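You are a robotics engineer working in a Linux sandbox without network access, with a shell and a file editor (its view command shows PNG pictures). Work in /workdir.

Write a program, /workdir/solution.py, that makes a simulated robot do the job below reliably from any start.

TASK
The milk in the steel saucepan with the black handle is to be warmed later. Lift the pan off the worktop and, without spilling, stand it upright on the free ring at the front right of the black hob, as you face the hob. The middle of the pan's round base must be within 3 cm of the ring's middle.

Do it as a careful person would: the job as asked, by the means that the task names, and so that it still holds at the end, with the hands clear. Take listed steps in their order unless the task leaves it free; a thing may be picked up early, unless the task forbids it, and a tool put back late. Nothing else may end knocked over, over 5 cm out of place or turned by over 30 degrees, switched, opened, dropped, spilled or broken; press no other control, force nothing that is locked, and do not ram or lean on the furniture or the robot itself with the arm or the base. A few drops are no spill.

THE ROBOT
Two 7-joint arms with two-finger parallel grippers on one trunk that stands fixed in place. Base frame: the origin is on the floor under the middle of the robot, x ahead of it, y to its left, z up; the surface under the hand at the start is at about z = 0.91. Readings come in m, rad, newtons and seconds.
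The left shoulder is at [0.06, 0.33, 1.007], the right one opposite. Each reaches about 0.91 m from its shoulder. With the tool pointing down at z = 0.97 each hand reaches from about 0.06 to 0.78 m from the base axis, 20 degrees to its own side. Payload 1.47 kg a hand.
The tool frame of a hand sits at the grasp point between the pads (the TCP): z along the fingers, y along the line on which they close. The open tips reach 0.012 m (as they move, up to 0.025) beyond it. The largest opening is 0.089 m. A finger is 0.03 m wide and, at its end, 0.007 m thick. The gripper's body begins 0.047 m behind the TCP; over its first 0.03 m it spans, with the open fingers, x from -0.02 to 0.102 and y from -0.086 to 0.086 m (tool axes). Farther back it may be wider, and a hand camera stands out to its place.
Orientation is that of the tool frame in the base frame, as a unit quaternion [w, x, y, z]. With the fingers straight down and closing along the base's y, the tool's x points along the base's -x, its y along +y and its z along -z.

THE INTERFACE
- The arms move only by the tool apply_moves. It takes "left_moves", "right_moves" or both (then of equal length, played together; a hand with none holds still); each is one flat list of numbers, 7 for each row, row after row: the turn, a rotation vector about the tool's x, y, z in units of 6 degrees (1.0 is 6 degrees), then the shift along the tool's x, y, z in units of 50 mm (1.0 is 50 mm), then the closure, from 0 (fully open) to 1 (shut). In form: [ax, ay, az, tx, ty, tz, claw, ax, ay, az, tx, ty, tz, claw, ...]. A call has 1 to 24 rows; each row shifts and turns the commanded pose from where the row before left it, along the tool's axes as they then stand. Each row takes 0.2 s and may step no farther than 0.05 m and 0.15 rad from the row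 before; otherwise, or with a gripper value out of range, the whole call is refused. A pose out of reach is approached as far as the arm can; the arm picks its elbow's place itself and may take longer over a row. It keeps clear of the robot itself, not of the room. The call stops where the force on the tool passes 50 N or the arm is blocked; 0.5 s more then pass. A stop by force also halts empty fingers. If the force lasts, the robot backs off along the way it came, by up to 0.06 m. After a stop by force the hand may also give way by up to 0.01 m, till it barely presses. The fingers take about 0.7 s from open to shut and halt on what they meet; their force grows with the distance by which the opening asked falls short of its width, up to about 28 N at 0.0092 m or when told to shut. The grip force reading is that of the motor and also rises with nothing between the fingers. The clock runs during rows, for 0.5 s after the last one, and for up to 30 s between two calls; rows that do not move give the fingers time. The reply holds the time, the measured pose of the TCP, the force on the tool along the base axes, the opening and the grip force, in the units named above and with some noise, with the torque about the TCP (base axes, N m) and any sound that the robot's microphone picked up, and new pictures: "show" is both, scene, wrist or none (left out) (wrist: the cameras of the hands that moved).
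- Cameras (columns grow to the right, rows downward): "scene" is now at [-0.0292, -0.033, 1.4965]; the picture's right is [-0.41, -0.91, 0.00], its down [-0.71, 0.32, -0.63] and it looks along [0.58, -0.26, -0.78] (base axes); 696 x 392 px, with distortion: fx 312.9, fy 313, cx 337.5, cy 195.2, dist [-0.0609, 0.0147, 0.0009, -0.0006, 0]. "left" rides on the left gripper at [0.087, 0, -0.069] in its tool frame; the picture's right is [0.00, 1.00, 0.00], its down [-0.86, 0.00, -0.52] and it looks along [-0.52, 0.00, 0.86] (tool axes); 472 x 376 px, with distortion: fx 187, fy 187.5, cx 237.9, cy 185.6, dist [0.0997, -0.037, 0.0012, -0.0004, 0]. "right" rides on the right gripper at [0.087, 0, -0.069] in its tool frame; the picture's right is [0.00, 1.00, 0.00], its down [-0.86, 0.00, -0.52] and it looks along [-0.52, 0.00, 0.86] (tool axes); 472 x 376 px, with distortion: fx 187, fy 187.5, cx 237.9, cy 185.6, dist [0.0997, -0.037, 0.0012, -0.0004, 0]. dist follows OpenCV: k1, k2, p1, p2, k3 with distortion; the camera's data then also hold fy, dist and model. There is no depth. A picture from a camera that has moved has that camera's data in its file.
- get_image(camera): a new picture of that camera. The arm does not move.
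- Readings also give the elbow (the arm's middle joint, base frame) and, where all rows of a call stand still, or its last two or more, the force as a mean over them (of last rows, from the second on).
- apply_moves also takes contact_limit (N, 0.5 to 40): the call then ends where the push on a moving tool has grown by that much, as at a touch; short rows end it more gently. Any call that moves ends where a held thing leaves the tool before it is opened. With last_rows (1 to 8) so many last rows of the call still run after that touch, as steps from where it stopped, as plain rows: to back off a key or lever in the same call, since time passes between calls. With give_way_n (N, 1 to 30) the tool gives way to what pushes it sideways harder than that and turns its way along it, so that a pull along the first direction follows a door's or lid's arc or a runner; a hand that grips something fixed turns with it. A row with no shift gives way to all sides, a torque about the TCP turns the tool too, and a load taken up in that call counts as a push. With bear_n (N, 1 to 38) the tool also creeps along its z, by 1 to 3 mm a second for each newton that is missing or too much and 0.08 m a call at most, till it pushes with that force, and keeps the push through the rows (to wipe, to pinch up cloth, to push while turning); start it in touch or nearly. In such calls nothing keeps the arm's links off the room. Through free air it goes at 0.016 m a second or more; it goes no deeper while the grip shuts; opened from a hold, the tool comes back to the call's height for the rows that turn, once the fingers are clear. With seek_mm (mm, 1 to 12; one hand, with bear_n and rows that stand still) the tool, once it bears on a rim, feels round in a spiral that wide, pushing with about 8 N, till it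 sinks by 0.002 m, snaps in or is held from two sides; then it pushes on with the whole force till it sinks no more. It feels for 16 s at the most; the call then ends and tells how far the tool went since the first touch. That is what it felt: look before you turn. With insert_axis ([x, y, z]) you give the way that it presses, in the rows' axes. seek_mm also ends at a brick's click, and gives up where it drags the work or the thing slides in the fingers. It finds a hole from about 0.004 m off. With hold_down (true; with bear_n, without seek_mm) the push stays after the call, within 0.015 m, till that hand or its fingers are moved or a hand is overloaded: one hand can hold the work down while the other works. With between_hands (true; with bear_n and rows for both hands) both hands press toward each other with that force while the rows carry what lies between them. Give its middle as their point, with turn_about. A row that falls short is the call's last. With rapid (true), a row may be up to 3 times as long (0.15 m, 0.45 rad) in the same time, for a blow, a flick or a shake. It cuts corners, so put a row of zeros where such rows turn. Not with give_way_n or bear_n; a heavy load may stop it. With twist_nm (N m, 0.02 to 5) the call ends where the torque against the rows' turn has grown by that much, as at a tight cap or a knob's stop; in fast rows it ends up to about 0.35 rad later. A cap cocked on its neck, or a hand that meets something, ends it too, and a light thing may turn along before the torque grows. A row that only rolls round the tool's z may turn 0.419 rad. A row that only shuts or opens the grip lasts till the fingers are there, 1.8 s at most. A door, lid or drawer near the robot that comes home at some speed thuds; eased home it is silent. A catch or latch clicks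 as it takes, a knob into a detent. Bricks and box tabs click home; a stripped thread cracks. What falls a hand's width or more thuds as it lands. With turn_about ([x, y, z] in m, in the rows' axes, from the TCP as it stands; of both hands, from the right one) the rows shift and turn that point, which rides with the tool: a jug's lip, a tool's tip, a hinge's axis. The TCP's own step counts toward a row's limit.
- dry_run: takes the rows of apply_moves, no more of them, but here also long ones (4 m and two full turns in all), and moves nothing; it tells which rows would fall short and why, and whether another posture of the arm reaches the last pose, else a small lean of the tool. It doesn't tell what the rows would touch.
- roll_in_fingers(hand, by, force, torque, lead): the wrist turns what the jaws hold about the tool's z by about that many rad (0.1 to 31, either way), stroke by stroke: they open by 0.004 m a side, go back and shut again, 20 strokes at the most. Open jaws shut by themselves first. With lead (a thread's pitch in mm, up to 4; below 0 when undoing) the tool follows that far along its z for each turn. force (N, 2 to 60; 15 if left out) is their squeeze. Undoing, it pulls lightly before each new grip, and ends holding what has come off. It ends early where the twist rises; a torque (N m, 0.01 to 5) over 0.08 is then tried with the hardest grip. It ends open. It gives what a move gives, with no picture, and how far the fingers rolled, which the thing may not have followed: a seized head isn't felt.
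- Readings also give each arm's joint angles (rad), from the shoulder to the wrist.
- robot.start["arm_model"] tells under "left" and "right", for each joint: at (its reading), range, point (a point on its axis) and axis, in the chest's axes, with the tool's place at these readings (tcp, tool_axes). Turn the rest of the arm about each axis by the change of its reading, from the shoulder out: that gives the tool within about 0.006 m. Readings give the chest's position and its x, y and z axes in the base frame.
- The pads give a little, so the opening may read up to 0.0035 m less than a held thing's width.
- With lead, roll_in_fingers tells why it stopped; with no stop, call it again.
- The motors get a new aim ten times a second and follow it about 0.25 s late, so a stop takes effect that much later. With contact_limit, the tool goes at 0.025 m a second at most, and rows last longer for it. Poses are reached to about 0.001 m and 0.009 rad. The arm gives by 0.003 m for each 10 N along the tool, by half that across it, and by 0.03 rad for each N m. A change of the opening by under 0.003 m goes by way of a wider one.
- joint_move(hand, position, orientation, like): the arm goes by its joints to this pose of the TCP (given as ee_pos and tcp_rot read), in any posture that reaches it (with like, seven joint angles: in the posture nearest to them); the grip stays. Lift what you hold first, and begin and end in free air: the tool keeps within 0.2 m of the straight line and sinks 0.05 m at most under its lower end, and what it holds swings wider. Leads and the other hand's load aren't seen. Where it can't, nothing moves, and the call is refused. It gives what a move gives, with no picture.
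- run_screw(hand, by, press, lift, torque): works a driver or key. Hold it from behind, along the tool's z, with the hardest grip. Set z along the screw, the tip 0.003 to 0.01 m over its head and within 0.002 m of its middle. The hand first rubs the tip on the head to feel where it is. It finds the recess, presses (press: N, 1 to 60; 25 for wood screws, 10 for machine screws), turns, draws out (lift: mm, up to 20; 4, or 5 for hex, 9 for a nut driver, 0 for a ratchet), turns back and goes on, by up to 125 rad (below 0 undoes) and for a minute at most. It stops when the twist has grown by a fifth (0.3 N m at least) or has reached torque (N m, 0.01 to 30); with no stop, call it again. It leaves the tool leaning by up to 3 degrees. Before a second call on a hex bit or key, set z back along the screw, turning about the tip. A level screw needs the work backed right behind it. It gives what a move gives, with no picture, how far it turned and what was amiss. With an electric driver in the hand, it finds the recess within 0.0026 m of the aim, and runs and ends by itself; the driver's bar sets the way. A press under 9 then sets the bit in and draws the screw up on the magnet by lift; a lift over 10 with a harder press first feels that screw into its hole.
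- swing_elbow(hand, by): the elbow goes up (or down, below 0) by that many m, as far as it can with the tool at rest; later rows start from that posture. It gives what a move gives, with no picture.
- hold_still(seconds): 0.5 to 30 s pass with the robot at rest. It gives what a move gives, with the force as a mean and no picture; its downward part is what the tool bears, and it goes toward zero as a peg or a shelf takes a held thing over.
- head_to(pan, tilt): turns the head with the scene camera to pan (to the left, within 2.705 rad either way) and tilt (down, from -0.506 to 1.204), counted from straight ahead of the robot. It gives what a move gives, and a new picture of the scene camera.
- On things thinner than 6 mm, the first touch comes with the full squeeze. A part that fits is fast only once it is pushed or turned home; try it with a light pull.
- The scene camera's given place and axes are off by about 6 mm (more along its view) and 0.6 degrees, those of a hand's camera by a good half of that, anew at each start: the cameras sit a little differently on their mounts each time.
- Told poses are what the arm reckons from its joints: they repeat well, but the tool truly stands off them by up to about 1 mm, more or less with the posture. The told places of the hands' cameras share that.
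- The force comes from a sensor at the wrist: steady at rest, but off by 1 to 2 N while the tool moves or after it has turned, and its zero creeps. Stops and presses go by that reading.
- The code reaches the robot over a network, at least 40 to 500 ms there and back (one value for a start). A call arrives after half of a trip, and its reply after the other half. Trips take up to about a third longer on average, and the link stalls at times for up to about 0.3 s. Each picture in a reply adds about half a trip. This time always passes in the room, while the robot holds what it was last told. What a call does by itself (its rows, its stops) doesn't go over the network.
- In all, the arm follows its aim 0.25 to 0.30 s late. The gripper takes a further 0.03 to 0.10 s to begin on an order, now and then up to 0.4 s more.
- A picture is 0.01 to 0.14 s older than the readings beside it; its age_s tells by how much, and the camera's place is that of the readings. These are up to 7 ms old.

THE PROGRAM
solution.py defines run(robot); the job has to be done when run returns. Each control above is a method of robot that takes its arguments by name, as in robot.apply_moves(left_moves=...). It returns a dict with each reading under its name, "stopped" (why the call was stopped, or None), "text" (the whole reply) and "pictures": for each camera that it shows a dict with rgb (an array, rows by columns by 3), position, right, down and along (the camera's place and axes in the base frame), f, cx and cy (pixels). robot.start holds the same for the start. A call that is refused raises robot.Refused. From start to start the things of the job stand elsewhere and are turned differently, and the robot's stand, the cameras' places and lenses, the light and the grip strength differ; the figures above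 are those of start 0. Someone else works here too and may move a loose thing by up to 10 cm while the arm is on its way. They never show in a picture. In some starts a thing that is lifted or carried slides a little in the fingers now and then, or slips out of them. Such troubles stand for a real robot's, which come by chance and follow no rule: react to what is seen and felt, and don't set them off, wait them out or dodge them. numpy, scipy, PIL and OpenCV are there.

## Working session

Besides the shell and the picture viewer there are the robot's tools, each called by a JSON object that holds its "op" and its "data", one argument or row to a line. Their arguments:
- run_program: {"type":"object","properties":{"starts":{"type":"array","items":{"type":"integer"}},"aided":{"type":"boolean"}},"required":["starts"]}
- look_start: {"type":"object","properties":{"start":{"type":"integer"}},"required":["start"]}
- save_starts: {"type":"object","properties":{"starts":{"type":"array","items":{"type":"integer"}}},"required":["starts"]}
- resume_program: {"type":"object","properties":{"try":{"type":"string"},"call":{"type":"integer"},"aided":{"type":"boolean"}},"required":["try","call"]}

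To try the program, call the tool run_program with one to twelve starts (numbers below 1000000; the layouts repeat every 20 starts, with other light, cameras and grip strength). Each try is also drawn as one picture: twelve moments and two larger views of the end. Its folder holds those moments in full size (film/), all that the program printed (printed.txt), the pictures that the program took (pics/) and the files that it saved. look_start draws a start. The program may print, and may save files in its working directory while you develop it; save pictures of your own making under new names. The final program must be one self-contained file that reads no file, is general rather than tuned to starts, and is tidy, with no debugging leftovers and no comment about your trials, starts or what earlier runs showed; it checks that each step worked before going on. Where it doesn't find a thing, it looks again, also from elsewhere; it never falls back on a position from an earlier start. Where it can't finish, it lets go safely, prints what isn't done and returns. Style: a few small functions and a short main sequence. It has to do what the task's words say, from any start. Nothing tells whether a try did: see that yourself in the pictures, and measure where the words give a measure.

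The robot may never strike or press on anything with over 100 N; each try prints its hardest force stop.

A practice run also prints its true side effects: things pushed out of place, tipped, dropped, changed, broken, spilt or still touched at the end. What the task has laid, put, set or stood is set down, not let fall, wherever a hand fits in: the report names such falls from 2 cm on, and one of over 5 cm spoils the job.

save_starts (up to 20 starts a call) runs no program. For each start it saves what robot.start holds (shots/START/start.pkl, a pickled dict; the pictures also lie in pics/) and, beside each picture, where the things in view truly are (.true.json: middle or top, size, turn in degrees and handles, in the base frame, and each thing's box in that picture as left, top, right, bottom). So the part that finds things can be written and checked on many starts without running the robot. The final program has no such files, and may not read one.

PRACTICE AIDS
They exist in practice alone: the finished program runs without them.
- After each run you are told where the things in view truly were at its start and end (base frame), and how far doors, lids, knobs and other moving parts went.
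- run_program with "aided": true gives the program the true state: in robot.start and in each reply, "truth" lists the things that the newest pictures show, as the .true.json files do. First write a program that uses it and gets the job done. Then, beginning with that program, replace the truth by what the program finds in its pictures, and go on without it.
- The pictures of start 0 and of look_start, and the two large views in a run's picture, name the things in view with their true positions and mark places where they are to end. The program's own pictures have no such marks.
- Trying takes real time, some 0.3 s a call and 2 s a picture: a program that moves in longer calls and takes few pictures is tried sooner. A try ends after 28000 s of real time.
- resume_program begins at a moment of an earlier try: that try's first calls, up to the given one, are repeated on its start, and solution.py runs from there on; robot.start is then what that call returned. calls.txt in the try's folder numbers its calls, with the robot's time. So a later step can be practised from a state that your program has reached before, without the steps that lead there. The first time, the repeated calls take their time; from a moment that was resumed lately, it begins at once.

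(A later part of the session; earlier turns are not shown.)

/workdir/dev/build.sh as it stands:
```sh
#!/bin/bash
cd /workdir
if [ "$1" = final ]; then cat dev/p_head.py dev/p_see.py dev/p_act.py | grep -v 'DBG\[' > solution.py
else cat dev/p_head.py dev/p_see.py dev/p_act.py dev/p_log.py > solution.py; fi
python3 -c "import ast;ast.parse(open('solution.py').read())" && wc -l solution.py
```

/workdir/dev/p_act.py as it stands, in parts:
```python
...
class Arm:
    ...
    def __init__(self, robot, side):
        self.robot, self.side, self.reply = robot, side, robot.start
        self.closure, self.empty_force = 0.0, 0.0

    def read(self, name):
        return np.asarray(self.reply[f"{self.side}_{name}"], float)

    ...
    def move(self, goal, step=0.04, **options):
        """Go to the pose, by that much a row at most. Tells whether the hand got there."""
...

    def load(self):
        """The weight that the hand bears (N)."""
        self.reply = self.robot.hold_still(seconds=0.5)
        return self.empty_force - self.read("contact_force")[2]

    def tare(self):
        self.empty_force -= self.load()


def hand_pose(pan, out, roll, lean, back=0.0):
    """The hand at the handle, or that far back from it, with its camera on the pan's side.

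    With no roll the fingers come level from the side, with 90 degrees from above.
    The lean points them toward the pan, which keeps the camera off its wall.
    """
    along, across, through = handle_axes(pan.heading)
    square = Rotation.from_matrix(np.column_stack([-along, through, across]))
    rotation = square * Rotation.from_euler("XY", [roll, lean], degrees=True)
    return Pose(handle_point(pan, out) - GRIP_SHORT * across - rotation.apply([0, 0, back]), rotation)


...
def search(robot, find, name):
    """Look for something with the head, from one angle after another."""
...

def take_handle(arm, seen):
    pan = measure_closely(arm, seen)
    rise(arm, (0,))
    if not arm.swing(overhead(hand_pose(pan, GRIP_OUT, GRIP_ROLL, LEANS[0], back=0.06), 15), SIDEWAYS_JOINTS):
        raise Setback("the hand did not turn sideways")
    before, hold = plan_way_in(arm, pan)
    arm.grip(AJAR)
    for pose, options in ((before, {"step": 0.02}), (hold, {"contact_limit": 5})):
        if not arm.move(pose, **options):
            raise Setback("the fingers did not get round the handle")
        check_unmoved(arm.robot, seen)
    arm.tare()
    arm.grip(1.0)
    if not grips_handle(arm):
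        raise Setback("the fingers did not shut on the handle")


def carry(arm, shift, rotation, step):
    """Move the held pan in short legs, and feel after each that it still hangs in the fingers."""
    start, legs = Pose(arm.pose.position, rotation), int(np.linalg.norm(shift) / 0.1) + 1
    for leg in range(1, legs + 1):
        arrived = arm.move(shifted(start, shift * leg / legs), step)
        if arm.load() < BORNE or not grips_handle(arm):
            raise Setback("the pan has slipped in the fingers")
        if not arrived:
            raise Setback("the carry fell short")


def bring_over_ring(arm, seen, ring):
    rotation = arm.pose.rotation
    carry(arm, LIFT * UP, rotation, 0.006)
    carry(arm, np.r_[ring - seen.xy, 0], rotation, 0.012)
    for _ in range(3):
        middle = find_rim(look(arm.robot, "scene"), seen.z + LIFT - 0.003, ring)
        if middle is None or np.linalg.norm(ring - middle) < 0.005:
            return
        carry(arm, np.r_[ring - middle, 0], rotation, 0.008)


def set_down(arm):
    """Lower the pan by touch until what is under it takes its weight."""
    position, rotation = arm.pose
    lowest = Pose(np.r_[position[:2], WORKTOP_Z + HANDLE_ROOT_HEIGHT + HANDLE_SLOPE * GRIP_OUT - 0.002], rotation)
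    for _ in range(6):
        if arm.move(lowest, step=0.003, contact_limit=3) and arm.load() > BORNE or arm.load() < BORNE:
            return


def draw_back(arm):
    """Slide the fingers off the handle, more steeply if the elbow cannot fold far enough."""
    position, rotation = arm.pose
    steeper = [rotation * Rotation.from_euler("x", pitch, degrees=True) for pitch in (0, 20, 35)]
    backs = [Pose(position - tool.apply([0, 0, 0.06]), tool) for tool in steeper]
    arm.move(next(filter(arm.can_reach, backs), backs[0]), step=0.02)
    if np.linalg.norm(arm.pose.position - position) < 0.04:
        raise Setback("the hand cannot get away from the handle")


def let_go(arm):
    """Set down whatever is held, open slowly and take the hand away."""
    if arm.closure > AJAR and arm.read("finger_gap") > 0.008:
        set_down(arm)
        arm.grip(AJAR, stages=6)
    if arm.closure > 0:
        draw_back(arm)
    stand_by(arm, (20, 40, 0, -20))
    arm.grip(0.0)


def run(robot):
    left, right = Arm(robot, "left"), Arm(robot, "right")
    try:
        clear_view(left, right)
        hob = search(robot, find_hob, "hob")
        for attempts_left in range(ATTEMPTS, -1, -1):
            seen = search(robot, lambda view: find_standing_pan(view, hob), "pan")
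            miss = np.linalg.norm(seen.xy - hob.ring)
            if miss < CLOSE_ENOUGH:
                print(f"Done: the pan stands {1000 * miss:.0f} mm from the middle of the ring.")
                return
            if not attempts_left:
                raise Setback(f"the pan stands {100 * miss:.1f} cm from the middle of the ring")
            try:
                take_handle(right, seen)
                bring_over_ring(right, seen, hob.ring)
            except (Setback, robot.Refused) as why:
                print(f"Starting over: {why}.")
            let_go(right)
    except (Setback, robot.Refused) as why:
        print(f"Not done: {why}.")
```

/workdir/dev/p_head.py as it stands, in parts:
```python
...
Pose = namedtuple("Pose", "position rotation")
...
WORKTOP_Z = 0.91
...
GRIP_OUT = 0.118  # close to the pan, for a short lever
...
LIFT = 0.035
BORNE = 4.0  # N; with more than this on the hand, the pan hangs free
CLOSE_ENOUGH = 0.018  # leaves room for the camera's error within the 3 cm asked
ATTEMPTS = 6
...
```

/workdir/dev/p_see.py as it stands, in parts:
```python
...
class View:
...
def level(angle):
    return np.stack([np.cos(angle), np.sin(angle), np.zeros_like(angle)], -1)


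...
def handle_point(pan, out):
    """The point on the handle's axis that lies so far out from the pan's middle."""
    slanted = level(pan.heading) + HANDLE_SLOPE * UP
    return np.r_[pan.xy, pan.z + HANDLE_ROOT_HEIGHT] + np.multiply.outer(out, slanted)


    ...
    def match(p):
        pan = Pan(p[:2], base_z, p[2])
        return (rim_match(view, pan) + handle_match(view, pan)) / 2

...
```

```bash
cd /workdir; python3 dev/summ.py 'runs/013_*'; cut -c1-250 runs/013_start4/log.txt | sed -n '12,140p' | grep -v dry_run
```

```text
013_start13 err [ 1. -1.] yaw -92.0 tilt 3.0 wrist [[0.0, 0.0, -1.0]] gap (0.0192, 0.0192, '25.9') q4 2.5 0.49/0.60 0.47/0.62 0.81/0.48 | Done: 3 mm. 
013_start18 err [ 7. -5.] yaw -92.0 tilt 2.0 wrist [[-2.0, -5.0, 0.0]] gap (0.0195, 0.0195, '27.9') q4 2.5 0.44/0.54 0.46/0.69 0.74/0.53 | Done: 6 mm. 
013_start4 err [-5. -2.] yaw -102.0 tilt 6.0 wrist [[-1.0, 0.0, -0.0], [1.0, 2.0, -3.0]] gap (0.0191, 0.0194, '27.8') q4 2.6 0.51/0.62 0.51/0.63 0.59/0.78 0.54/0.66 0.77/0.48 | Starting over: the pan has slipped in the fingers. Done: 6 mm. 
      PAN [0.0, -0.001, 0.0, -1.0, 0.0] at  55.6 draw_back<let_go apply_moves [5] p[0.56
 17.4 measure_closely<take_handle apply_moves [10] p[0.574,-0.153,1.104] F[1.3,-1.0,-0.3] T[0.17,0.19,0.07] gap 0.0889/0.0 q[0.3,-0.1,0.0,1.8,0.2,1.0,-1.6]
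 -1.0 check_unmoved<measure_closely get_image ['scene']
      dbg {'rim': 0.512, 'find_rim1': [0.627, -0.092]}
 -1.0 measure_closely<take_handle get_image ['right']
      dbg {'pan': [0.505, 0.631, 0.568], 'find_pan1': [0.617, -0.09, -90.244]}
 20.5 rise<take_handle apply_moves [6] p[0.574,-0.154,1.241] F[1.2,-0.4,-0.6] T[0.11,0.18,0.04] gap 0.0889/0.1 q[0.2,0.0,0.0,1.3,0.2,1.4,-1.5]
 24.3 swing<take_handle joint_move ['right'] p[0.562,-0.234,1.24] F[1.5,-0.7,-0.1] T[0.08,0.1,0.17] gap 0.0889/0.0 q[-0.1,-0.0,-0.2,1.8,-1.8,-1.0,-0.2]
 26.1 grip<take_handle apply_moves [3] p[0.563,-0.233,1.24] F[1.0,-0.6,0.2] T[0.07,0.1,0.11] gap 0.0518/0.0 q[-0.1,-0.0,-0.2,1.8,-1.8,-1.0,-0.2]
 30.3 take_handle<run apply_moves [18] p[0.567,-0.231,1.003] F[1.5,-0.8,-0.4] T[0.14,0.1,0.14] gap 0.0518/0.0 q[-0.0,-0.0,-0.1,2.5,-1.0,-0.6,-1.0]
 -1.0 check_unmoved<take_handle get_image ['scene']
      dbg {'rim': 0.534, 'find_rim1': [0.628, -0.092]}
 33.7 take_handle<run apply_moves [3,5] p[0.614,-0.208,0.974] F[0.3,-0.3,0.2] T[0.0,0.03,0.04] gap 0.0518/0.0 q[0.0,0.3,-0.1,2.5,-0.6,-0.9,-1.5]
 -1.0 check_unmoved<take_handle get_image ['scene']
      dbg {'rim': 0.529, 'find_rim1': [0.628, -0.092]}
 35.1 load<tare hold_still [0.5] p[0.614,-0.208,0.974] F[0.2,-0.1,0.3] T[-0.01,0.05,0.02] gap 0.0518/0.0 q[0.0,0.3,-0.1,2.5,-0.6,-0.9,-1.5]
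 36.8 grip<take_handle apply_moves [3] p[0.614,-0.208,0.975] F[0.1,0.1,2.8] T[-0.09,-0.07,0.01] gap 0.0191/27.9 q[0.0,0.3,-0.1,2.5,-0.6,-1.0,-1.5]
 39.2 carry<bring_over_ring apply_moves [9] p[0.614,-0.208,1.009] F[0.2,0.1,-5.9] T[-0.66,0.09,-0.01] gap 0.0191/28.1 q[0.0,0.2,-0.1,2.5,-0.7,-0.9,-1.4]
      TRUE milk pan [0.623, -0.091, 1.02, -92.0, 2.0] {'centre': [0.615, -0.166, 0.993], 'tilt': 2, 'foot_top_z': [0.941, 1.045]}
 40.3 load<carry hold_still [0.5] p[0.614,-0.209,1.009] F[0.2,0.1,-6.1] T[-0.64,0.07,-0.01] gap 0.0191/28.0 q[0.0,0.2,-0.1,2.5,-0.7,-0.9,-1.4]
 43.8 carry<bring_over_ring apply_moves [10] p[0.618,-0.135,1.01] F[0.2,0.0,-0.1] T[-0.67,0.17,0.0] gap 0.0194/28.1 q[0.2,0.2,0.0,2.4,-0.3,-0.8,-1.6]
      TRUE milk pan [0.64, -0.014, 1.021, -98.0, 3.0] {'centre': [0.626, -0.089, 0.989], 'tilt': 3, 'foot_top_z': [0.933, 1.046]}
 44.9 load<carry hold_still [0.5] p[0.618,-0.135,1.01] F[0.1,0.2,0.1] T[-0.68,0.18,-0.03] gap 0.0194/28.0 q[0.2,0.2,0.0,2.4,-0.3,-0.8,-1.6]
 48.6 set_down<let_go apply_moves [19,3] p[0.618,-0.134,0.984] F[0.3,-0.1,-0.2] T[0.24,-0.09,-0.03] gap 0.0194/27.6 q[0.2,0.3,0.0,2.4,-0.3,-0.9,-1.6] STOP stopped in row 16 (right hand): the force on the tool changed by as much as was asked; the comm
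      TRUE milk pan [0.646, -0.011, 0.992, -100.0, 0.0] {'centre': [0.629, -0.085, 0.965], 'tilt': 0, 'foot_top_z': [0.916, 1.014]}
 49.7 load<set_down hold_still [0.5] p[0.618,-0.134,0.984] F[0.4,0.5,-0.1] T[0.27,-0.29,-0.13] gap 0.0194/28.0 q[0.2,0.3,0.0,2.5,-0.3,-0.9,-1.6]
 53.8 grip<let_go apply_moves [8] p[0.618,-0.134,0.982] F[0.0,0.1,-0.3] T[0.02,-0.04,-0.01] gap 0.0515/0.1 q[0.2,0.3,0.0,2.5,-0.3,-0.9,-1.6]
      TRUE milk pan [0.646, -0.02, 0.975, -101.0, 6.0] {'centre': [0.628, -0.091, 0.957], 'tilt': 6, 'foot_top_z': [0.891, 1.024]}
 55.6 draw_back<let_go apply_moves [5] p[0.567,-0.16,1.0] F[0.3,0.3,-0.4] T[0.01,-0.04,-0.01] gap 0.0515/0.1 q[0.2,0.1,-0.0,2.6,-0.4,-0.9,-1.6]
      TRUE milk pan [0.646, -0.021, 0.975, -102.0, 6.0] {'centre': [0.627, -0.092, 0.958], 'tilt': 6, 'foot_top_z': [0.892, 1.023]}
 58.3 rise<stand_by apply_moves [9] p[0.568,-0.161,1.239] F[-0.7,-0.2,-0.2] T[0.02,-0.06,-0.04] gap 0.0515/0.0 q[0.0,0.0,-0.2,1.7,-1.8,-0.9,-0.1]
 62.5 swing<stand_by joint_move ['right'] p[0.42,-0.27,1.28] F[-0.1,-0.3,-1.0] T[-0.01,-0.03,0.04] gap 0.0515/0.0 q[0.3,-0.1,-0.1,1.2,-0.0,2.0,-1.4]
 64.1 grip<let_go apply_moves [3] p[0.42,-0.27,1.28] F[0.0,-0.1,-0.7] T[-0.02,-0.02,0.05] gap 0.0886/0.0 q[0.3,-0.1,-0.1,1.2,-0.0,2.0,-1.4]
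 65.2 search<run head_to [0.0,0.8]
      dbg {'pan': [0.59, 0.78, 0.685], 'find_pan1': [0.659, -0.024, -107.807], 'find_pan2': [0.653, -0.023, -108.156]}
 69.2 measure_closely<take_handle apply_moves [12] p[0.582,-0.063,1.109] F[0.3,-0.4,-0.6] T[0.04,0.0,0.06] gap 0.0886/0.0 q[0.4,0.1,0.1,1.7,-0.0,1.0,-0.9]
 -1.0 check_unmoved<measure_closely get_image ['scene']
      dbg {'rim': 0.607, 'find_rim1': [0.651, -0.025]}
 -1.0 measure_closely<take_handle get_image ['right']
      dbg {'pan': [0.54, 0.663, 0.602], 'find_pan1': [0.647, -0.019, -104.748]}
 72.3 rise<take_handle apply_moves [5] p[0.582,-0.064,1.24] F[0.2,-0.5,-1.1] T[0.06,-0.04,0.06] gap 0.0886/0.1 q[0.4,0.2,0.1,1.2,-0.0,1.4,-0.9]
 75.5 swing<take_handle joint_move ['right'] p[0.558,-0.145,1.24] F[0.1,-0.3,-0.1] T[0.02,-0.01,0.04] gap 0.0886/0.1 q[-0.2,-0.3,0.2,2.0,-1.9,-0.5,0.2]
 77.4 grip<take_handle apply_moves [3] p[0.558,-0.145,1.24] F[-0.2,-0.2,-0.3] T[0.03,-0.04,0.02] gap 0.0515/0.0 q[-0.2,-0.3,0.2,1.9,-1.9,-0.5,0.2]
 81.7 take_handle<run apply_moves [18] p[0.562,-0.142,1.009] F[0.4,-0.1,-0.6] T[0.02,-0.05,0.03] gap 0.0515/0.1 q[-1.0,-0.4,1.3,2.6,-0.4,-0.5,-0.9]
 -1.0 check_unmoved<take_handle get_image ['scene']
      dbg {'rim': 0.604, 'find_rim1': [0.652, -0.024]}
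 85.1 take_handle<run apply_moves [3,5] p[0.614,-0.133,0.982] F[-0.4,0.2,0.3] T[-0.01,0.03,-0.03] gap 0.0515/0.1 q[-1.6,-0.7,1.8,2.5,-0.2,-0.9,-0.9]
 -1.0 check_unmoved<take_handle get_image ['scene']
      dbg {'rim': 0.593, 'find_rim1': [0.652, -0.024]}
 86.6 load<tare hold_still [0.5] p[0.614,-0.133,0.982] F[-0.3,0.0,0.2] T[0.0,0.01,-0.03] gap 0.0515/0.1 q[-1.6,-0.7,1.8,2.5,-0.2,-0.9,-0.9]
 88.3 grip<take_handle apply_moves [3] p[0.614,-0.132,0.982] F[-0.3,0.0,0.0] T[0.0,-0.11,0.01] gap 0.0194/27.4 q[-1.6,-0.7,1.8,2.5,-0.2,-0.9,-0.9]
      TRUE milk pan [0.646, -0.015, 0.989, -100.0, 1.0] {'centre': [0.63, -0.088, 0.964], 'tilt': 1, 'foot_top_z': [0.912, 1.016]}
 90.7 carry<bring_over_ring apply_moves [9] p[0.614,-0.133,1.016] F[-0.2,0.0,-6.2] T[-0.62,0.22,-0.01] gap 0.0191/28.1 q[-1.5,-0.6,1.7,2.5,-0.3,-0.8,-0.9]
      TRUE milk pan [0.653, -0.017, 1.024, -103.0, 3.0] {'centre': [0.631, -0.089, 0.998], 'tilt': 3, 'foot_top_z': [0.944, 1.052]}
 91.8 load<carry hold_still [0.5] p[0.614,-0.133,1.016] F[0.1,0.0,-6.2] T[-0.63,0.24,0.0] gap 0.0191/27.7 q[-1.5,-0.6,1.7,2.5,-0.3,-0.8,-0.9]
 94.5 carry<bring_over_ring apply_moves [10] p[0.606,-0.057,1.016] F[-0.1,-0.2,-6.0] T[-0.63,0.23,0.01] gap 0.0191/27.9 q[-1.4,-0.7,1.7,2.4,-0.1,-0.6,-0.9]
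      TRUE milk pan [0.645, 0.059, 1.024, -103.0, 3.0] {'centre': [0.623, -0.013, 0.999], 'tilt': 3, 'foot_top_z': [0.944, 1.054]}
 95.6 load<carry hold_still [0.5] p[0.606,-0.057,1.017] F[0.0,0.0,-6.0] T[-0.64,0.24,0.0] gap 0.0191/28.1 q[-1.4,-0.7,1.7,2.4,-0.1,-0.6,-0.9]
 98.2 carry<bring_over_ring apply_moves [10] p[0.599,0.019,1.016] F[0.1,0.0,-6.3] T[-0.63,0.21,-0.01] gap 0.0191/28.4 q[-1.3,-0.8,1.8,2.3,-0.0,-0.4,-0.8]
      TRUE milk pan [0.638, 0.135, 1.023, -103.0, 3.0] {'centre': [0.616, 0.064, 0.999], 'tilt': 3, 'foot_top_z': [0.942, 1.055]}
 99.3 load<carry hold_still [0.5] p[0.599,0.019,1.016] F[0.1,0.0,-6.4] T[-0.63,0.2,-0.01] gap 0.0191/28.1 q[-1.3,-0.8,1.8,2.3,-0.0,-0.4,-0.8]
 -1.0 bring_over_ring<run get_image ['scene']
      dbg {'rim': 0.845, 'find_rim1': [0.65, 0.137]}
101.0 carry<bring_over_ring apply_moves [3] p[0.586,0.01,1.016] F[-0.2,0.0,-6.0] T[-0.62,0.24,-0.02] gap 0.0191/28.3 q[-1.3,-0.8,1.7,2.3,-0.0,-0.5,-0.8]
      TRUE milk pan [0.623, 0.126, 1.024, -102.0, 2.0] {'centre': [0.604, 0.054, 0.998], 'tilt': 2, 'foot_top_z': [0.945, 1.052]}
102.1 load<carry hold_still [0.5] p[0.587,0.01,1.016] F[0.1,0.2,-6.1] T[-0.64,0.25,-0.03] gap 0.0191/27.8 q[-1.3,-0.8,1.7,2.3,-0.0,-0.5,-0.8]
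      TRUE milk pan [0.626, 0.125, 1.024, -103.0, 2.0] {'centre': [0.604, 0.054, 0.998], 'tilt': 2, 'foot_top_z': [0.944, 1.052]}
 -1.0 bring_over_ring<run get_image ['scene']
      dbg {'rim': 0.84, 'find_rim1': [0.636, 0.126]}
106.7 set_down<let_go apply_moves [22,3] p[0.587,0.01,0.983] F[0.1,-0.3,-4.2] T[-0.47,0.03,0.02] gap 0.0191/27.8 q[-1.3,-0.9,1.8,2.3,0.1,-0.5,-0.8] STOP stopped in row 18 (right hand): the force on the tool changed by as much as was asked; the comman
      TRUE milk pan [0.626, 0.125, 0.991, -103.0, 2.0] {'centre': [0.604, 0.054, 0.966], 'tilt': 2, 'foot_top_z': [0.911, 1.021]}
107.8 load<set_down hold_still [0.5] p[0.587,0.01,0.984] F[0.2,0.1,-3.4] T[-0.34,-0.14,0.0] gap 0.0191/28.2 q[-1.3,-0.9,1.8,2.3,0.1,-0.5,-0.8]
      TRUE milk pan [0.626, 0.125, 0.991, -103.0, 3.0] {'centre': [0.604, 0.054, 0.966], 'tilt': 3, 'foot_top_z': [0.911, 1.022]}
110.6 grip<let_go apply_moves [8] p[0.587,0.011,0.983] F[0.0,0.0,0.1] T[-0.01,0.01,0.01] gap 0.0518/0.1 q[-1.3,-0.9,1.8,2.3,0.1,-0.5,-0.9]
      TRUE milk pan [0.622, 0.127, 0.992, -102.0, 0.0] {'centre': [0.603, 0.054, 0.965], 'tilt': 0, 'foot_top_z': [0.916, 1.014]}
112.4 draw_back<let_go apply_moves [5] p[0.531,-0.002,1.001] F[0.3,0.0,-0.2] T[0.01,-0.02,0.02] gap 0.0518/0.1 q[-1.0,-0.8,1.7,2.5,0.1,-0.5,-0.9]
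115.0 rise<stand_by apply_moves [9] p[0.53,-0.003,1.24] F[-0.3,-0.1,0.1] T[0.0,-0.01,-0.01] gap 0.0518/0.0 q[0.5,-0.3,0.0,2.2,-0.5,-0.1,-1.2]
118.2 swing<stand_by joint_move ['right'] p[0.42,-0.27,1.28] F[-0.2,-0.6,-0.6] T[0.05,-0.06,0.04] gap 0.0518/0.1 q[0.3,-0.1,-0.1,1.2,-0.0,2.0,-1.4]
119.8 grip<let_go apply_moves [3] p[0.42,-0.27,1.28] F[-0.4,-0.5,-0.5] T[0.02,-0.08,0.04] gap 0.0889/0.1 q[0.3,-0.1,-0.1,1.2,-0.0,2.0,-1.4]
120.9 search<run head_to [0.0,0.8]
      dbg {'pan': [0.774, 0.484, 0.629], 'find_pan1': [0.64, 0.128, -99.078], 'find_pan2': [0.632, 0.128, -98.788]}
123.3 _run_code<_run_module_as_main end [] p[0.42,-0.27,1.28] F[-0.2,-0.6,-0.5] T[0.03,-0.06,0.05] gap 0.0889/0.0 q[0.3,-0.1,-0.1,1.2,-0.0,2.0,-1.4]
```

View /workdir/runs/013_start4/film.png

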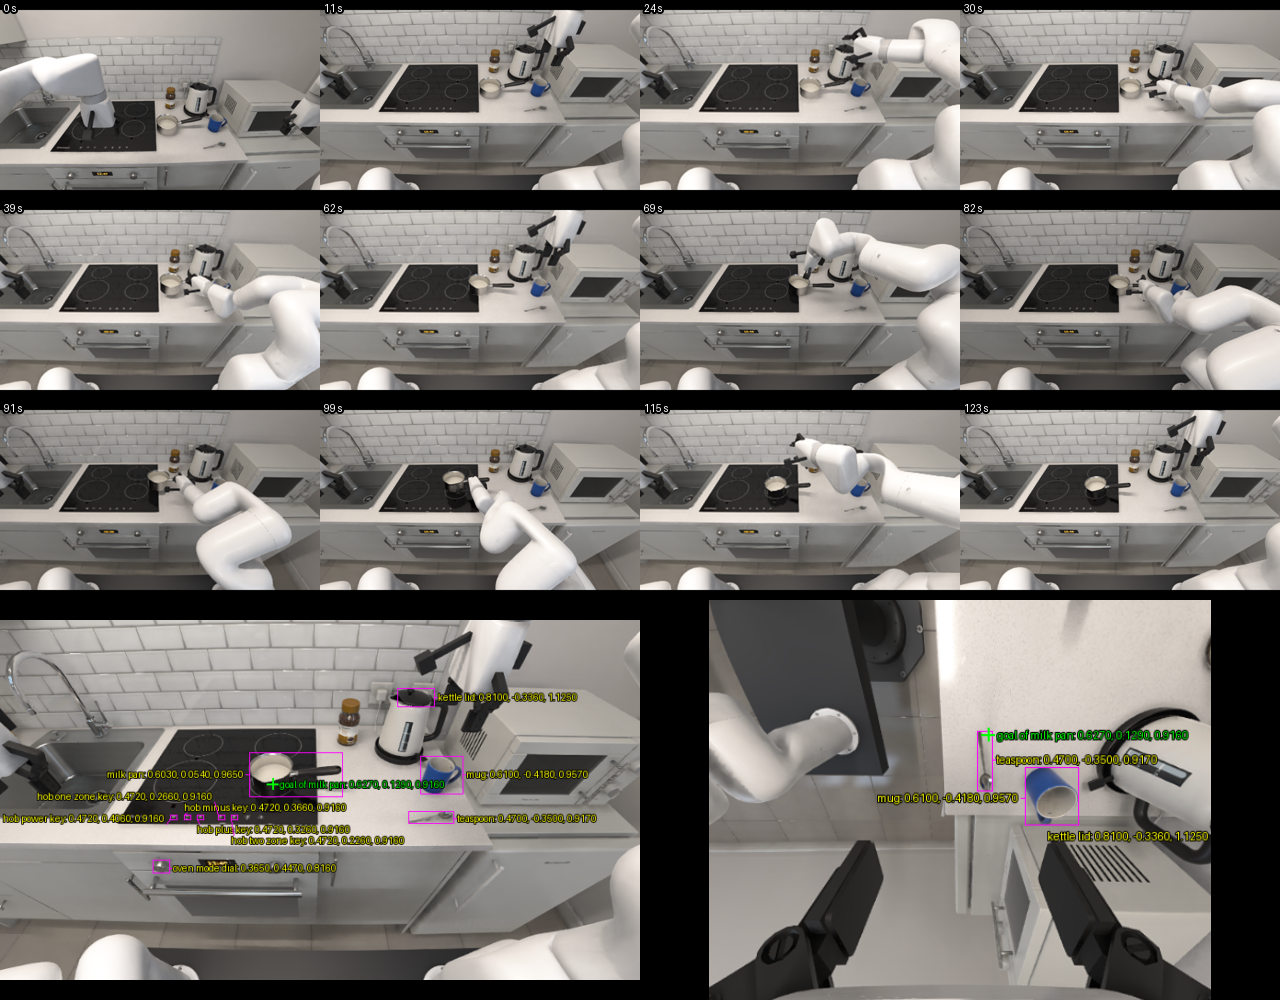

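```bash
cd /workdir; sed -n 18,32p runs/013_start4/calls.txt | cut -c1-200
cat > solution.py <<'E'
import numpy as np
def show(t,L):
    pan=[(th['handles'],th['yaw'],th.get('tilt')) for th in (L['truth']['things'] if isinstance(L.get('truth'),dict) else L.get('truth') or []) if th['name']=='milk pan']
    print(t,L['time_s'],L['right_ee_pos'],L['right_contact_force'],L['right_torque'],L['right_finger_gap'],L['right_gripper_force'],pan)
def run(robot):
    show('start',robot.start); print(robot.start['text'][:900])
    for k in range(5): show('hold',robot.hold_still(seconds=1))
    for k in range(3): show('up',robot.apply_moves(right_moves=[0,0,0,0.04,0,0,1]*3))
    for k in range(2): show('hold',robot.hold_still(seconds=1))
E
```

```text
18 33.8 s get_image
19 35.1 s hold_still
20 36.8 s apply_moves
21 39.2 s apply_moves
22 40.3 s hold_still
23 43.8 s apply_moves
24 44.9 s hold_still
25 48.6 s apply_moves
26 49.7 s hold_still
27 53.8 s apply_moves
28 53.9 s dry_run
29 55.6 s apply_moves
30 55.8 s dry_run
31 58.3 s apply_moves
32 62.5 s joint_move
```

{"op": "resume_program", "data": {
  "try": "013_start4",
  "call": 23,
  "aided": true
}}

```text
start 4: the program ran to its end; ended at 59 s after 10 calls; force stops 0; side effects: milk pan is still touched; picture: runs/014_start4/film.png
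truly, at the start (base frame, m): milk pan middle [0.615, -0.165, 0.959], turned -90.0 degrees; hob front right ring top [0.627, 0.129, 0.916], turned -90.0 degrees; hob three zone key middle [0.472, 0.186, 0.916], slid to -0.0 (shut 0.0, open 0.002); hob four zone key middle [0.472, 0.146, 0.916], slid to -0.0 (shut 0.0, open 0.002); hob two zone key middle [0.472, 0.226, 0.916], slid to -0.0 (shut 0.0, open 0.002); hob one zone key middle [0.472, 0.266, 0.916], slid to -0.0 (shut 0.0, open 0.002); microwave door middle [0.586, -0.744, 0.991], turned to 0.0 degrees (shut 0.0, open 100.0); hob plus key middle [0.472, 0.326, 0.916], slid to -0.0 (shut 0.0, open 0.002); hob minus key middle [0.472, 0.366, 0.916], slid to -0.0 (shut 0.0, open 0.002); teaspoon middle [0.47, -0.35, 0.917], turned -80.0 degrees; oven temperature dial middle [0.365, 0.107, 0.816], turned to 0.0 degrees (shut 0.0, open 260.0); hob power key middle [0.472, 0.406, 0.916], slid to -0.0 (shut 0.0, open 0.002); mug middle [0.61, -0.418, 0.957], turned -90.0 degrees; microwave power dial middle [0.558, -0.974, 1.044], turned to 180.0 degrees (shut 0.0, open 180.0); oven mode dial middle [0.365, 0.447, 0.816], turned to 0.0 degrees (shut 0.0, open 270.0)
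truly, at the end (base frame, m): milk pan middle [0.62, -0.069, 0.985], turned -100.0 degrees; hob front right ring top [0.627, 0.129, 0.916], turned -90.0 degrees; coffee jar middle [0.87, -0.14, 0.991], turned -90.0 degrees; lid middle [0.87, -0.14, 1.063], turned -90.0 degrees; mug middle [0.61, -0.418, 0.957], turned -90.0 degrees; kettle switch middle [0.713, -0.388, 0.948], turned to 0.0 degrees (shut 0.0, open 14.0); teaspoon middle [0.47, -0.35, 0.917], turned -80.0 degrees; kettle base middle [0.81, -0.332, 0.921], turned -90.0 degrees; kettle middle [0.81, -0.364, 1.024], turned -90.0 degrees; hob four zone key middle [0.472, 0.146, 0.916], slid to -0.0 (shut 0.0, open 0.002); kettle lid middle [0.81, -0.336, 1.125], turned to -0.0 degrees (shut 0.0, open 82.0); hob three zone key middle [0.472, 0.186, 0.916], slid to -0.0 (shut 0.0, open 0.002); hob power key middle [0.472, 0.406, 0.916], slid to -0.0 (shut 0.0, open 0.002); kettle base cord middle [0.941, -0.281, 0.946]; hob minus key middle [0.472, 0.366, 0.916], slid to -0.0 (shut 0.0, open 0.002); hob two zone key middle [0.472, 0.226, 0.916], slid to -0.0 (shut 0.0, open 0.002)
truly, parts that move: hob three zone key slides from 0 (shut) to 2 (open) mm: -0 at the start, -0 to -0 on the way, -0 at the end; hob four zone key slides from 0 (shut) to 2 (open) mm: -0 at the start, -0 to -0 on the way, -0 at the end; hob two zone key slides from 0 (shut) to 2 (open) mm: -0 at the start, -0 to -0 on the way, -0 at the end; hob one zone key slides from 0 (shut) to 2 (open) mm: -0 at the start, -0 to -0 on the way, -0 at the end; microwave door turns from 0 (shut) to 100 (open) degrees: 0 at the start, 0 to 0 on the way, 0 at the end; hob plus key slides from 0 (shut) to 2 (open) mm: -0 at the start, -0 to -0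 on the way, -0 at the end; hob minus key slides from 0 (shut) to 2 (open) mm: -0 at the start, -0 to -0 on the way, -0 at the end; oven temperature dial turns from 0 (shut) to 260 (open) degrees: 0 at the start, 0 to 0 on the way, 0 at the end
start 43.9 [0.618, -0.1343, 1.0096] [0.3, 0.0, 0.0] [-0.69, 0.18, 0.0] 0.0194 27.7 [([[0.619, -0.169, 1.02]], -97.0, 3)]
time_s: 43.9
left_ee_pos: [0.2798, 0.4802, 1.2203]
left_tcp_rot: [0.0, 0.0, 1.0, 0.0]
left_contact_force: [-0.1, -0.2, -0.2]
left_torque: [0.03, -0.02, -0.01]
left_finger_gap: 0.0889
left_gripper_force: 0.1
left_joint angles: [1.091, -1.007, -0.557, 1.716, -0.616, 2.257, -2.793]
left_elbow: [-0.0178, 0.541, 1.201]
right_ee_pos: [0.618, -0.1343, 1.0096]
right_tcp_rot: [0.345, 0.373, 0.721, 0.47]
right_contact_force: [0.3, 0.0, 0.0]
right_torque: [-0.69, 0.18, 0.0]
right_finger_gap: 0.0194
right_gripper_force: 27.7
right_joint angles: [0.258, 0.204, -0.056, 2.449, -0.356, -0.782, -1.543]
right_elbow: [0.1679, -0.305, 1.2829]
right joints allow a turn about the tool's z of: [6.283, -1.571]
chest position: [0.0003, -0.0001, 1.007]
chest axes: [[1.0, 0.0, -0.0002], [0.0, 1.0, 0.0], [0.0002, 0.0, 1.0]]
head pan, tilt: [0.002, 0.801]
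hold 45.5 [0.6179, -0.1344, 1.0094] [0.3, 0.0, 0.0] [-0.68, 0.18, 0.0] 0.0194 28.4 [([[0.619, -0.169, 1.02]], -97.0, 3)]
hold 47.1 [0.618, -0.1344, 1.0094] [0.4, 0.0, 0.1] [-0.68, 0.19, 0.01] 0.0194 27.8 [([[0.619, -0.169, 1.02]], -97.0, 3)]
hold 48.6 [0.6179, -0.1344, 1.0094] [0.2, 0.1, 0.0] [-0.68, 0.16, -0.01] 0.0194 28.6 [([[0.619, -0.169, 1.02]], -97.0, 3)]
hold 50.2 [0.6179, -0.1344, 1.0094] [0.3, 0.0, -0.2] [-0.67, 0.15, 0.01] 0.0194 28.1 [([[0.619, -0.169, 1.02]], -97.0, 3)]
hold 51.8 [0.6179, -0.1344, 1.0094] [0.3, 0.0, -0.2] [-0.68, 0.15, 0.01] 0.0194 27.9 [([[0.619, -0.169, 1.02]], -97.0, 3)]
up 53.1 [0.6146, -0.1297, 1.0091] [0.4, 0.1, -0.2] [-0.68, 0.15, 0.01] 0.0194 27.7 [([[0.616, -0.164, 1.019]], -97.0, 3)]
up 54.3 [0.612, -0.1243, 1.0084] [0.5, 0.2, -0.4] [-0.67, 0.17, 0.01] 0.0202 27.8 [([[0.612, -0.157, 1.018]], -100.0, 4)]
up 55.6 [0.6091, -0.1194, 1.0076] [0.5, 0.0, -0.3] [-0.67, 0.18, 0.03] 0.0202 27.6 [([[0.609, -0.152, 1.018]], -100.0, 4)]
hold 57.3 [0.6092, -0.1194, 1.0074] [0.3, 0.1, -0.3] [-0.67, 0.16, 0.01] 0.0194 28.1 [([[0.609, -0.152, 1.017]], -100.0, 4)]
hold 58.9 [0.6092, -0.1194, 1.0074] [0.3, 0.1, -0.2] [-0.69, 0.19, 0.0] 0.0194 27.8 [([[0.609, -0.152, 1.017]], -100.0, 4)]
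```

```bash
cd /workdir; python3 - <<'E'
h=open('dev/p_head.py').read()
h=h.replace('''BORNE = 4.0  # N; with more than this on the hand, the pan hangs free
''','''HANGING, RESTING = 0.45, 0.25  # leverage (N m) above which the pan hangs free, and below which it stands
''')
open('dev/p_head.py','w').write(h)
a=open('dev/p_act.py').read()
i=a.index('\n    def load(self)'); j=a.index('\n\ndef hand_pose')
a=a[:i]+a[j:]
a=a.replace('self.closure, self.empty_force = 0.0, 0.0','self.closure, self.empty_torque = 0.0, np.zeros(3)')
a=a.replace('''def take_handle(''','''def leverage(arm, pan):
    """The moment with which the pan weighs on the fingers (N m)."""
    return (arm.empty_torque - arm.read("torque")) @ level(pan.heading + np.pi / 2)


def take_handle(''')
a=a.replace('    arm.tare()\n','    arm.empty_torque = arm.read("torque")\n')
a=a.replace('def carry(arm, shift','def carry(arm, pan, shift').replace('carry(arm, LIFT','carry(arm, seen, LIFT').replace('carry(arm, np.r_','carry(arm, seen, np.r_')
a=a.replace('arm.load() < BORNE or not','leverage(arm, pan) < HANGING or not')
i=a.index('def set_down'); j=a.index('def draw_back')
a=a[:i]+'''def set_down(arm, pan):
    """Lower the pan bit by bit until what is under it takes its weight."""
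    position, rotation = arm.pose
    lowest = handle_point(pan._replace(z=WORKTOP_Z), GRIP_OUT)[2] - 0.005
    for z in np.arange(position[2], lowest, -0.0025):
        if leverage(arm, pan) < RESTING:
            return
        arm.move(Pose(np.r_[position[:2], z], rotation), contact_limit=5)


'''+a[j:]
a=a.replace('def let_go(arm):','def let_go(arm, pan):').replace('        set_down(arm)\n','        set_down(arm, pan)\n').replace('let_go(right)','let_go(right, seen)')
open('dev/p_act.py','w').write(a)
E
dev/build.sh
cat > dev/summ.py <<'E'
import sys,re,glob,ast,numpy as np
for d in sorted(sum([glob.glob(a) for a in sys.argv[1:]],[])):
    L=open(d+'/log.txt').read().splitlines(); pan=ring=None; werr=[]; ev=[]; tilt=0; last=''; gaps=[]; sc=[]; Fz=[]; Tx=[]; sd=None; qh=[]
    for l in L:
        m=re.match(r'\s+TRUE (.*?) (\[.*?\])',l)
        if m:
            v=np.array(ast.literal_eval(m[2]))
            if m[1]=='milk pan':
                if pan is not None and not any(k in last for k in('carry','set_down','grip')) and (np.abs(v-pan)/[.003,.003,.003,2,2]).max()>1: ev.append('PAN %s at %s'%(np.round(v-pan,3).tolist(),last[:45]))
                pan=v; tilt=max(tilt,v[4])
            elif 'ring' in m[1]: ring=v
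            else: ev.append('%s->%s at %s'%(m[1],v,last[:30]))
        elif l.startswith('      dbg'):
            D=ast.literal_eval(l[10:].replace('nan','0'))
            if "['right']" in last and 'get_image' in last:
                for k in D:
                    if k.startswith('find_pan') and pan is not None: werr.append(np.round(np.r_[(np.array(D[k][:2])-pan[:2])*1000,D[k][2]-pan[3]],0).astype(int).tolist())
            if 'pan' in D: sc.append(min(D['pan'][:2]))
        else:
            last=l
            if 'dry_run' in l and 'every row' not in l: ev.append(l[:120])
            if 'STOP' in l and 'set_down' not in l or 'TXT' in l or 'REFUSED' in l: ev.append(l[:50]+'..'+l[l.find('STOP'):][:70]+(l[l.find('TXT'):][:90] if 'TXT' in l else ''))
            m=re.search(r'F(\[.*?\]) T(\[.*?\]) gap ([\d.]+)/([\d.]+) q(\[.*?\])',l)
            if m:
                F,T=ast.literal_eval(m[1]),ast.literal_eval(m[2])
                if 'carry' in l: gaps.append(float(m[3])); gf=m[4]; Fz.append(F[2]); Tx.append(T[0])
                if 'set_down' in l: sd=(F[2],T[0])
                if 'grip<take' in l and float(m[4])>5: qh.append(ast.literal_eval(m[5])[0])
    err=np.round((pan[:2]-ring[:2])*1000,0) if pan is not None and ring is not None else None
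    print(d[5:],'err',err,'yaw',pan is not None and pan[3],'tilt',tilt,'wrist',werr,'gap',gaps and (min(gaps),max(gaps),gf),'Fz',Fz and max(Fz),'Tx',Tx and (min(Tx),max(Tx)),'sd',sd,'q1',qh,'sc',sc and min(sc),'|',' '.join(open(d+'/printed.txt').read().split('\n'))[:200].replace('the pan stands ','').replace(' from the middle of the ring',''))
    for e in ev: print('     ',e)
E
```

```text
536 solution.py
```

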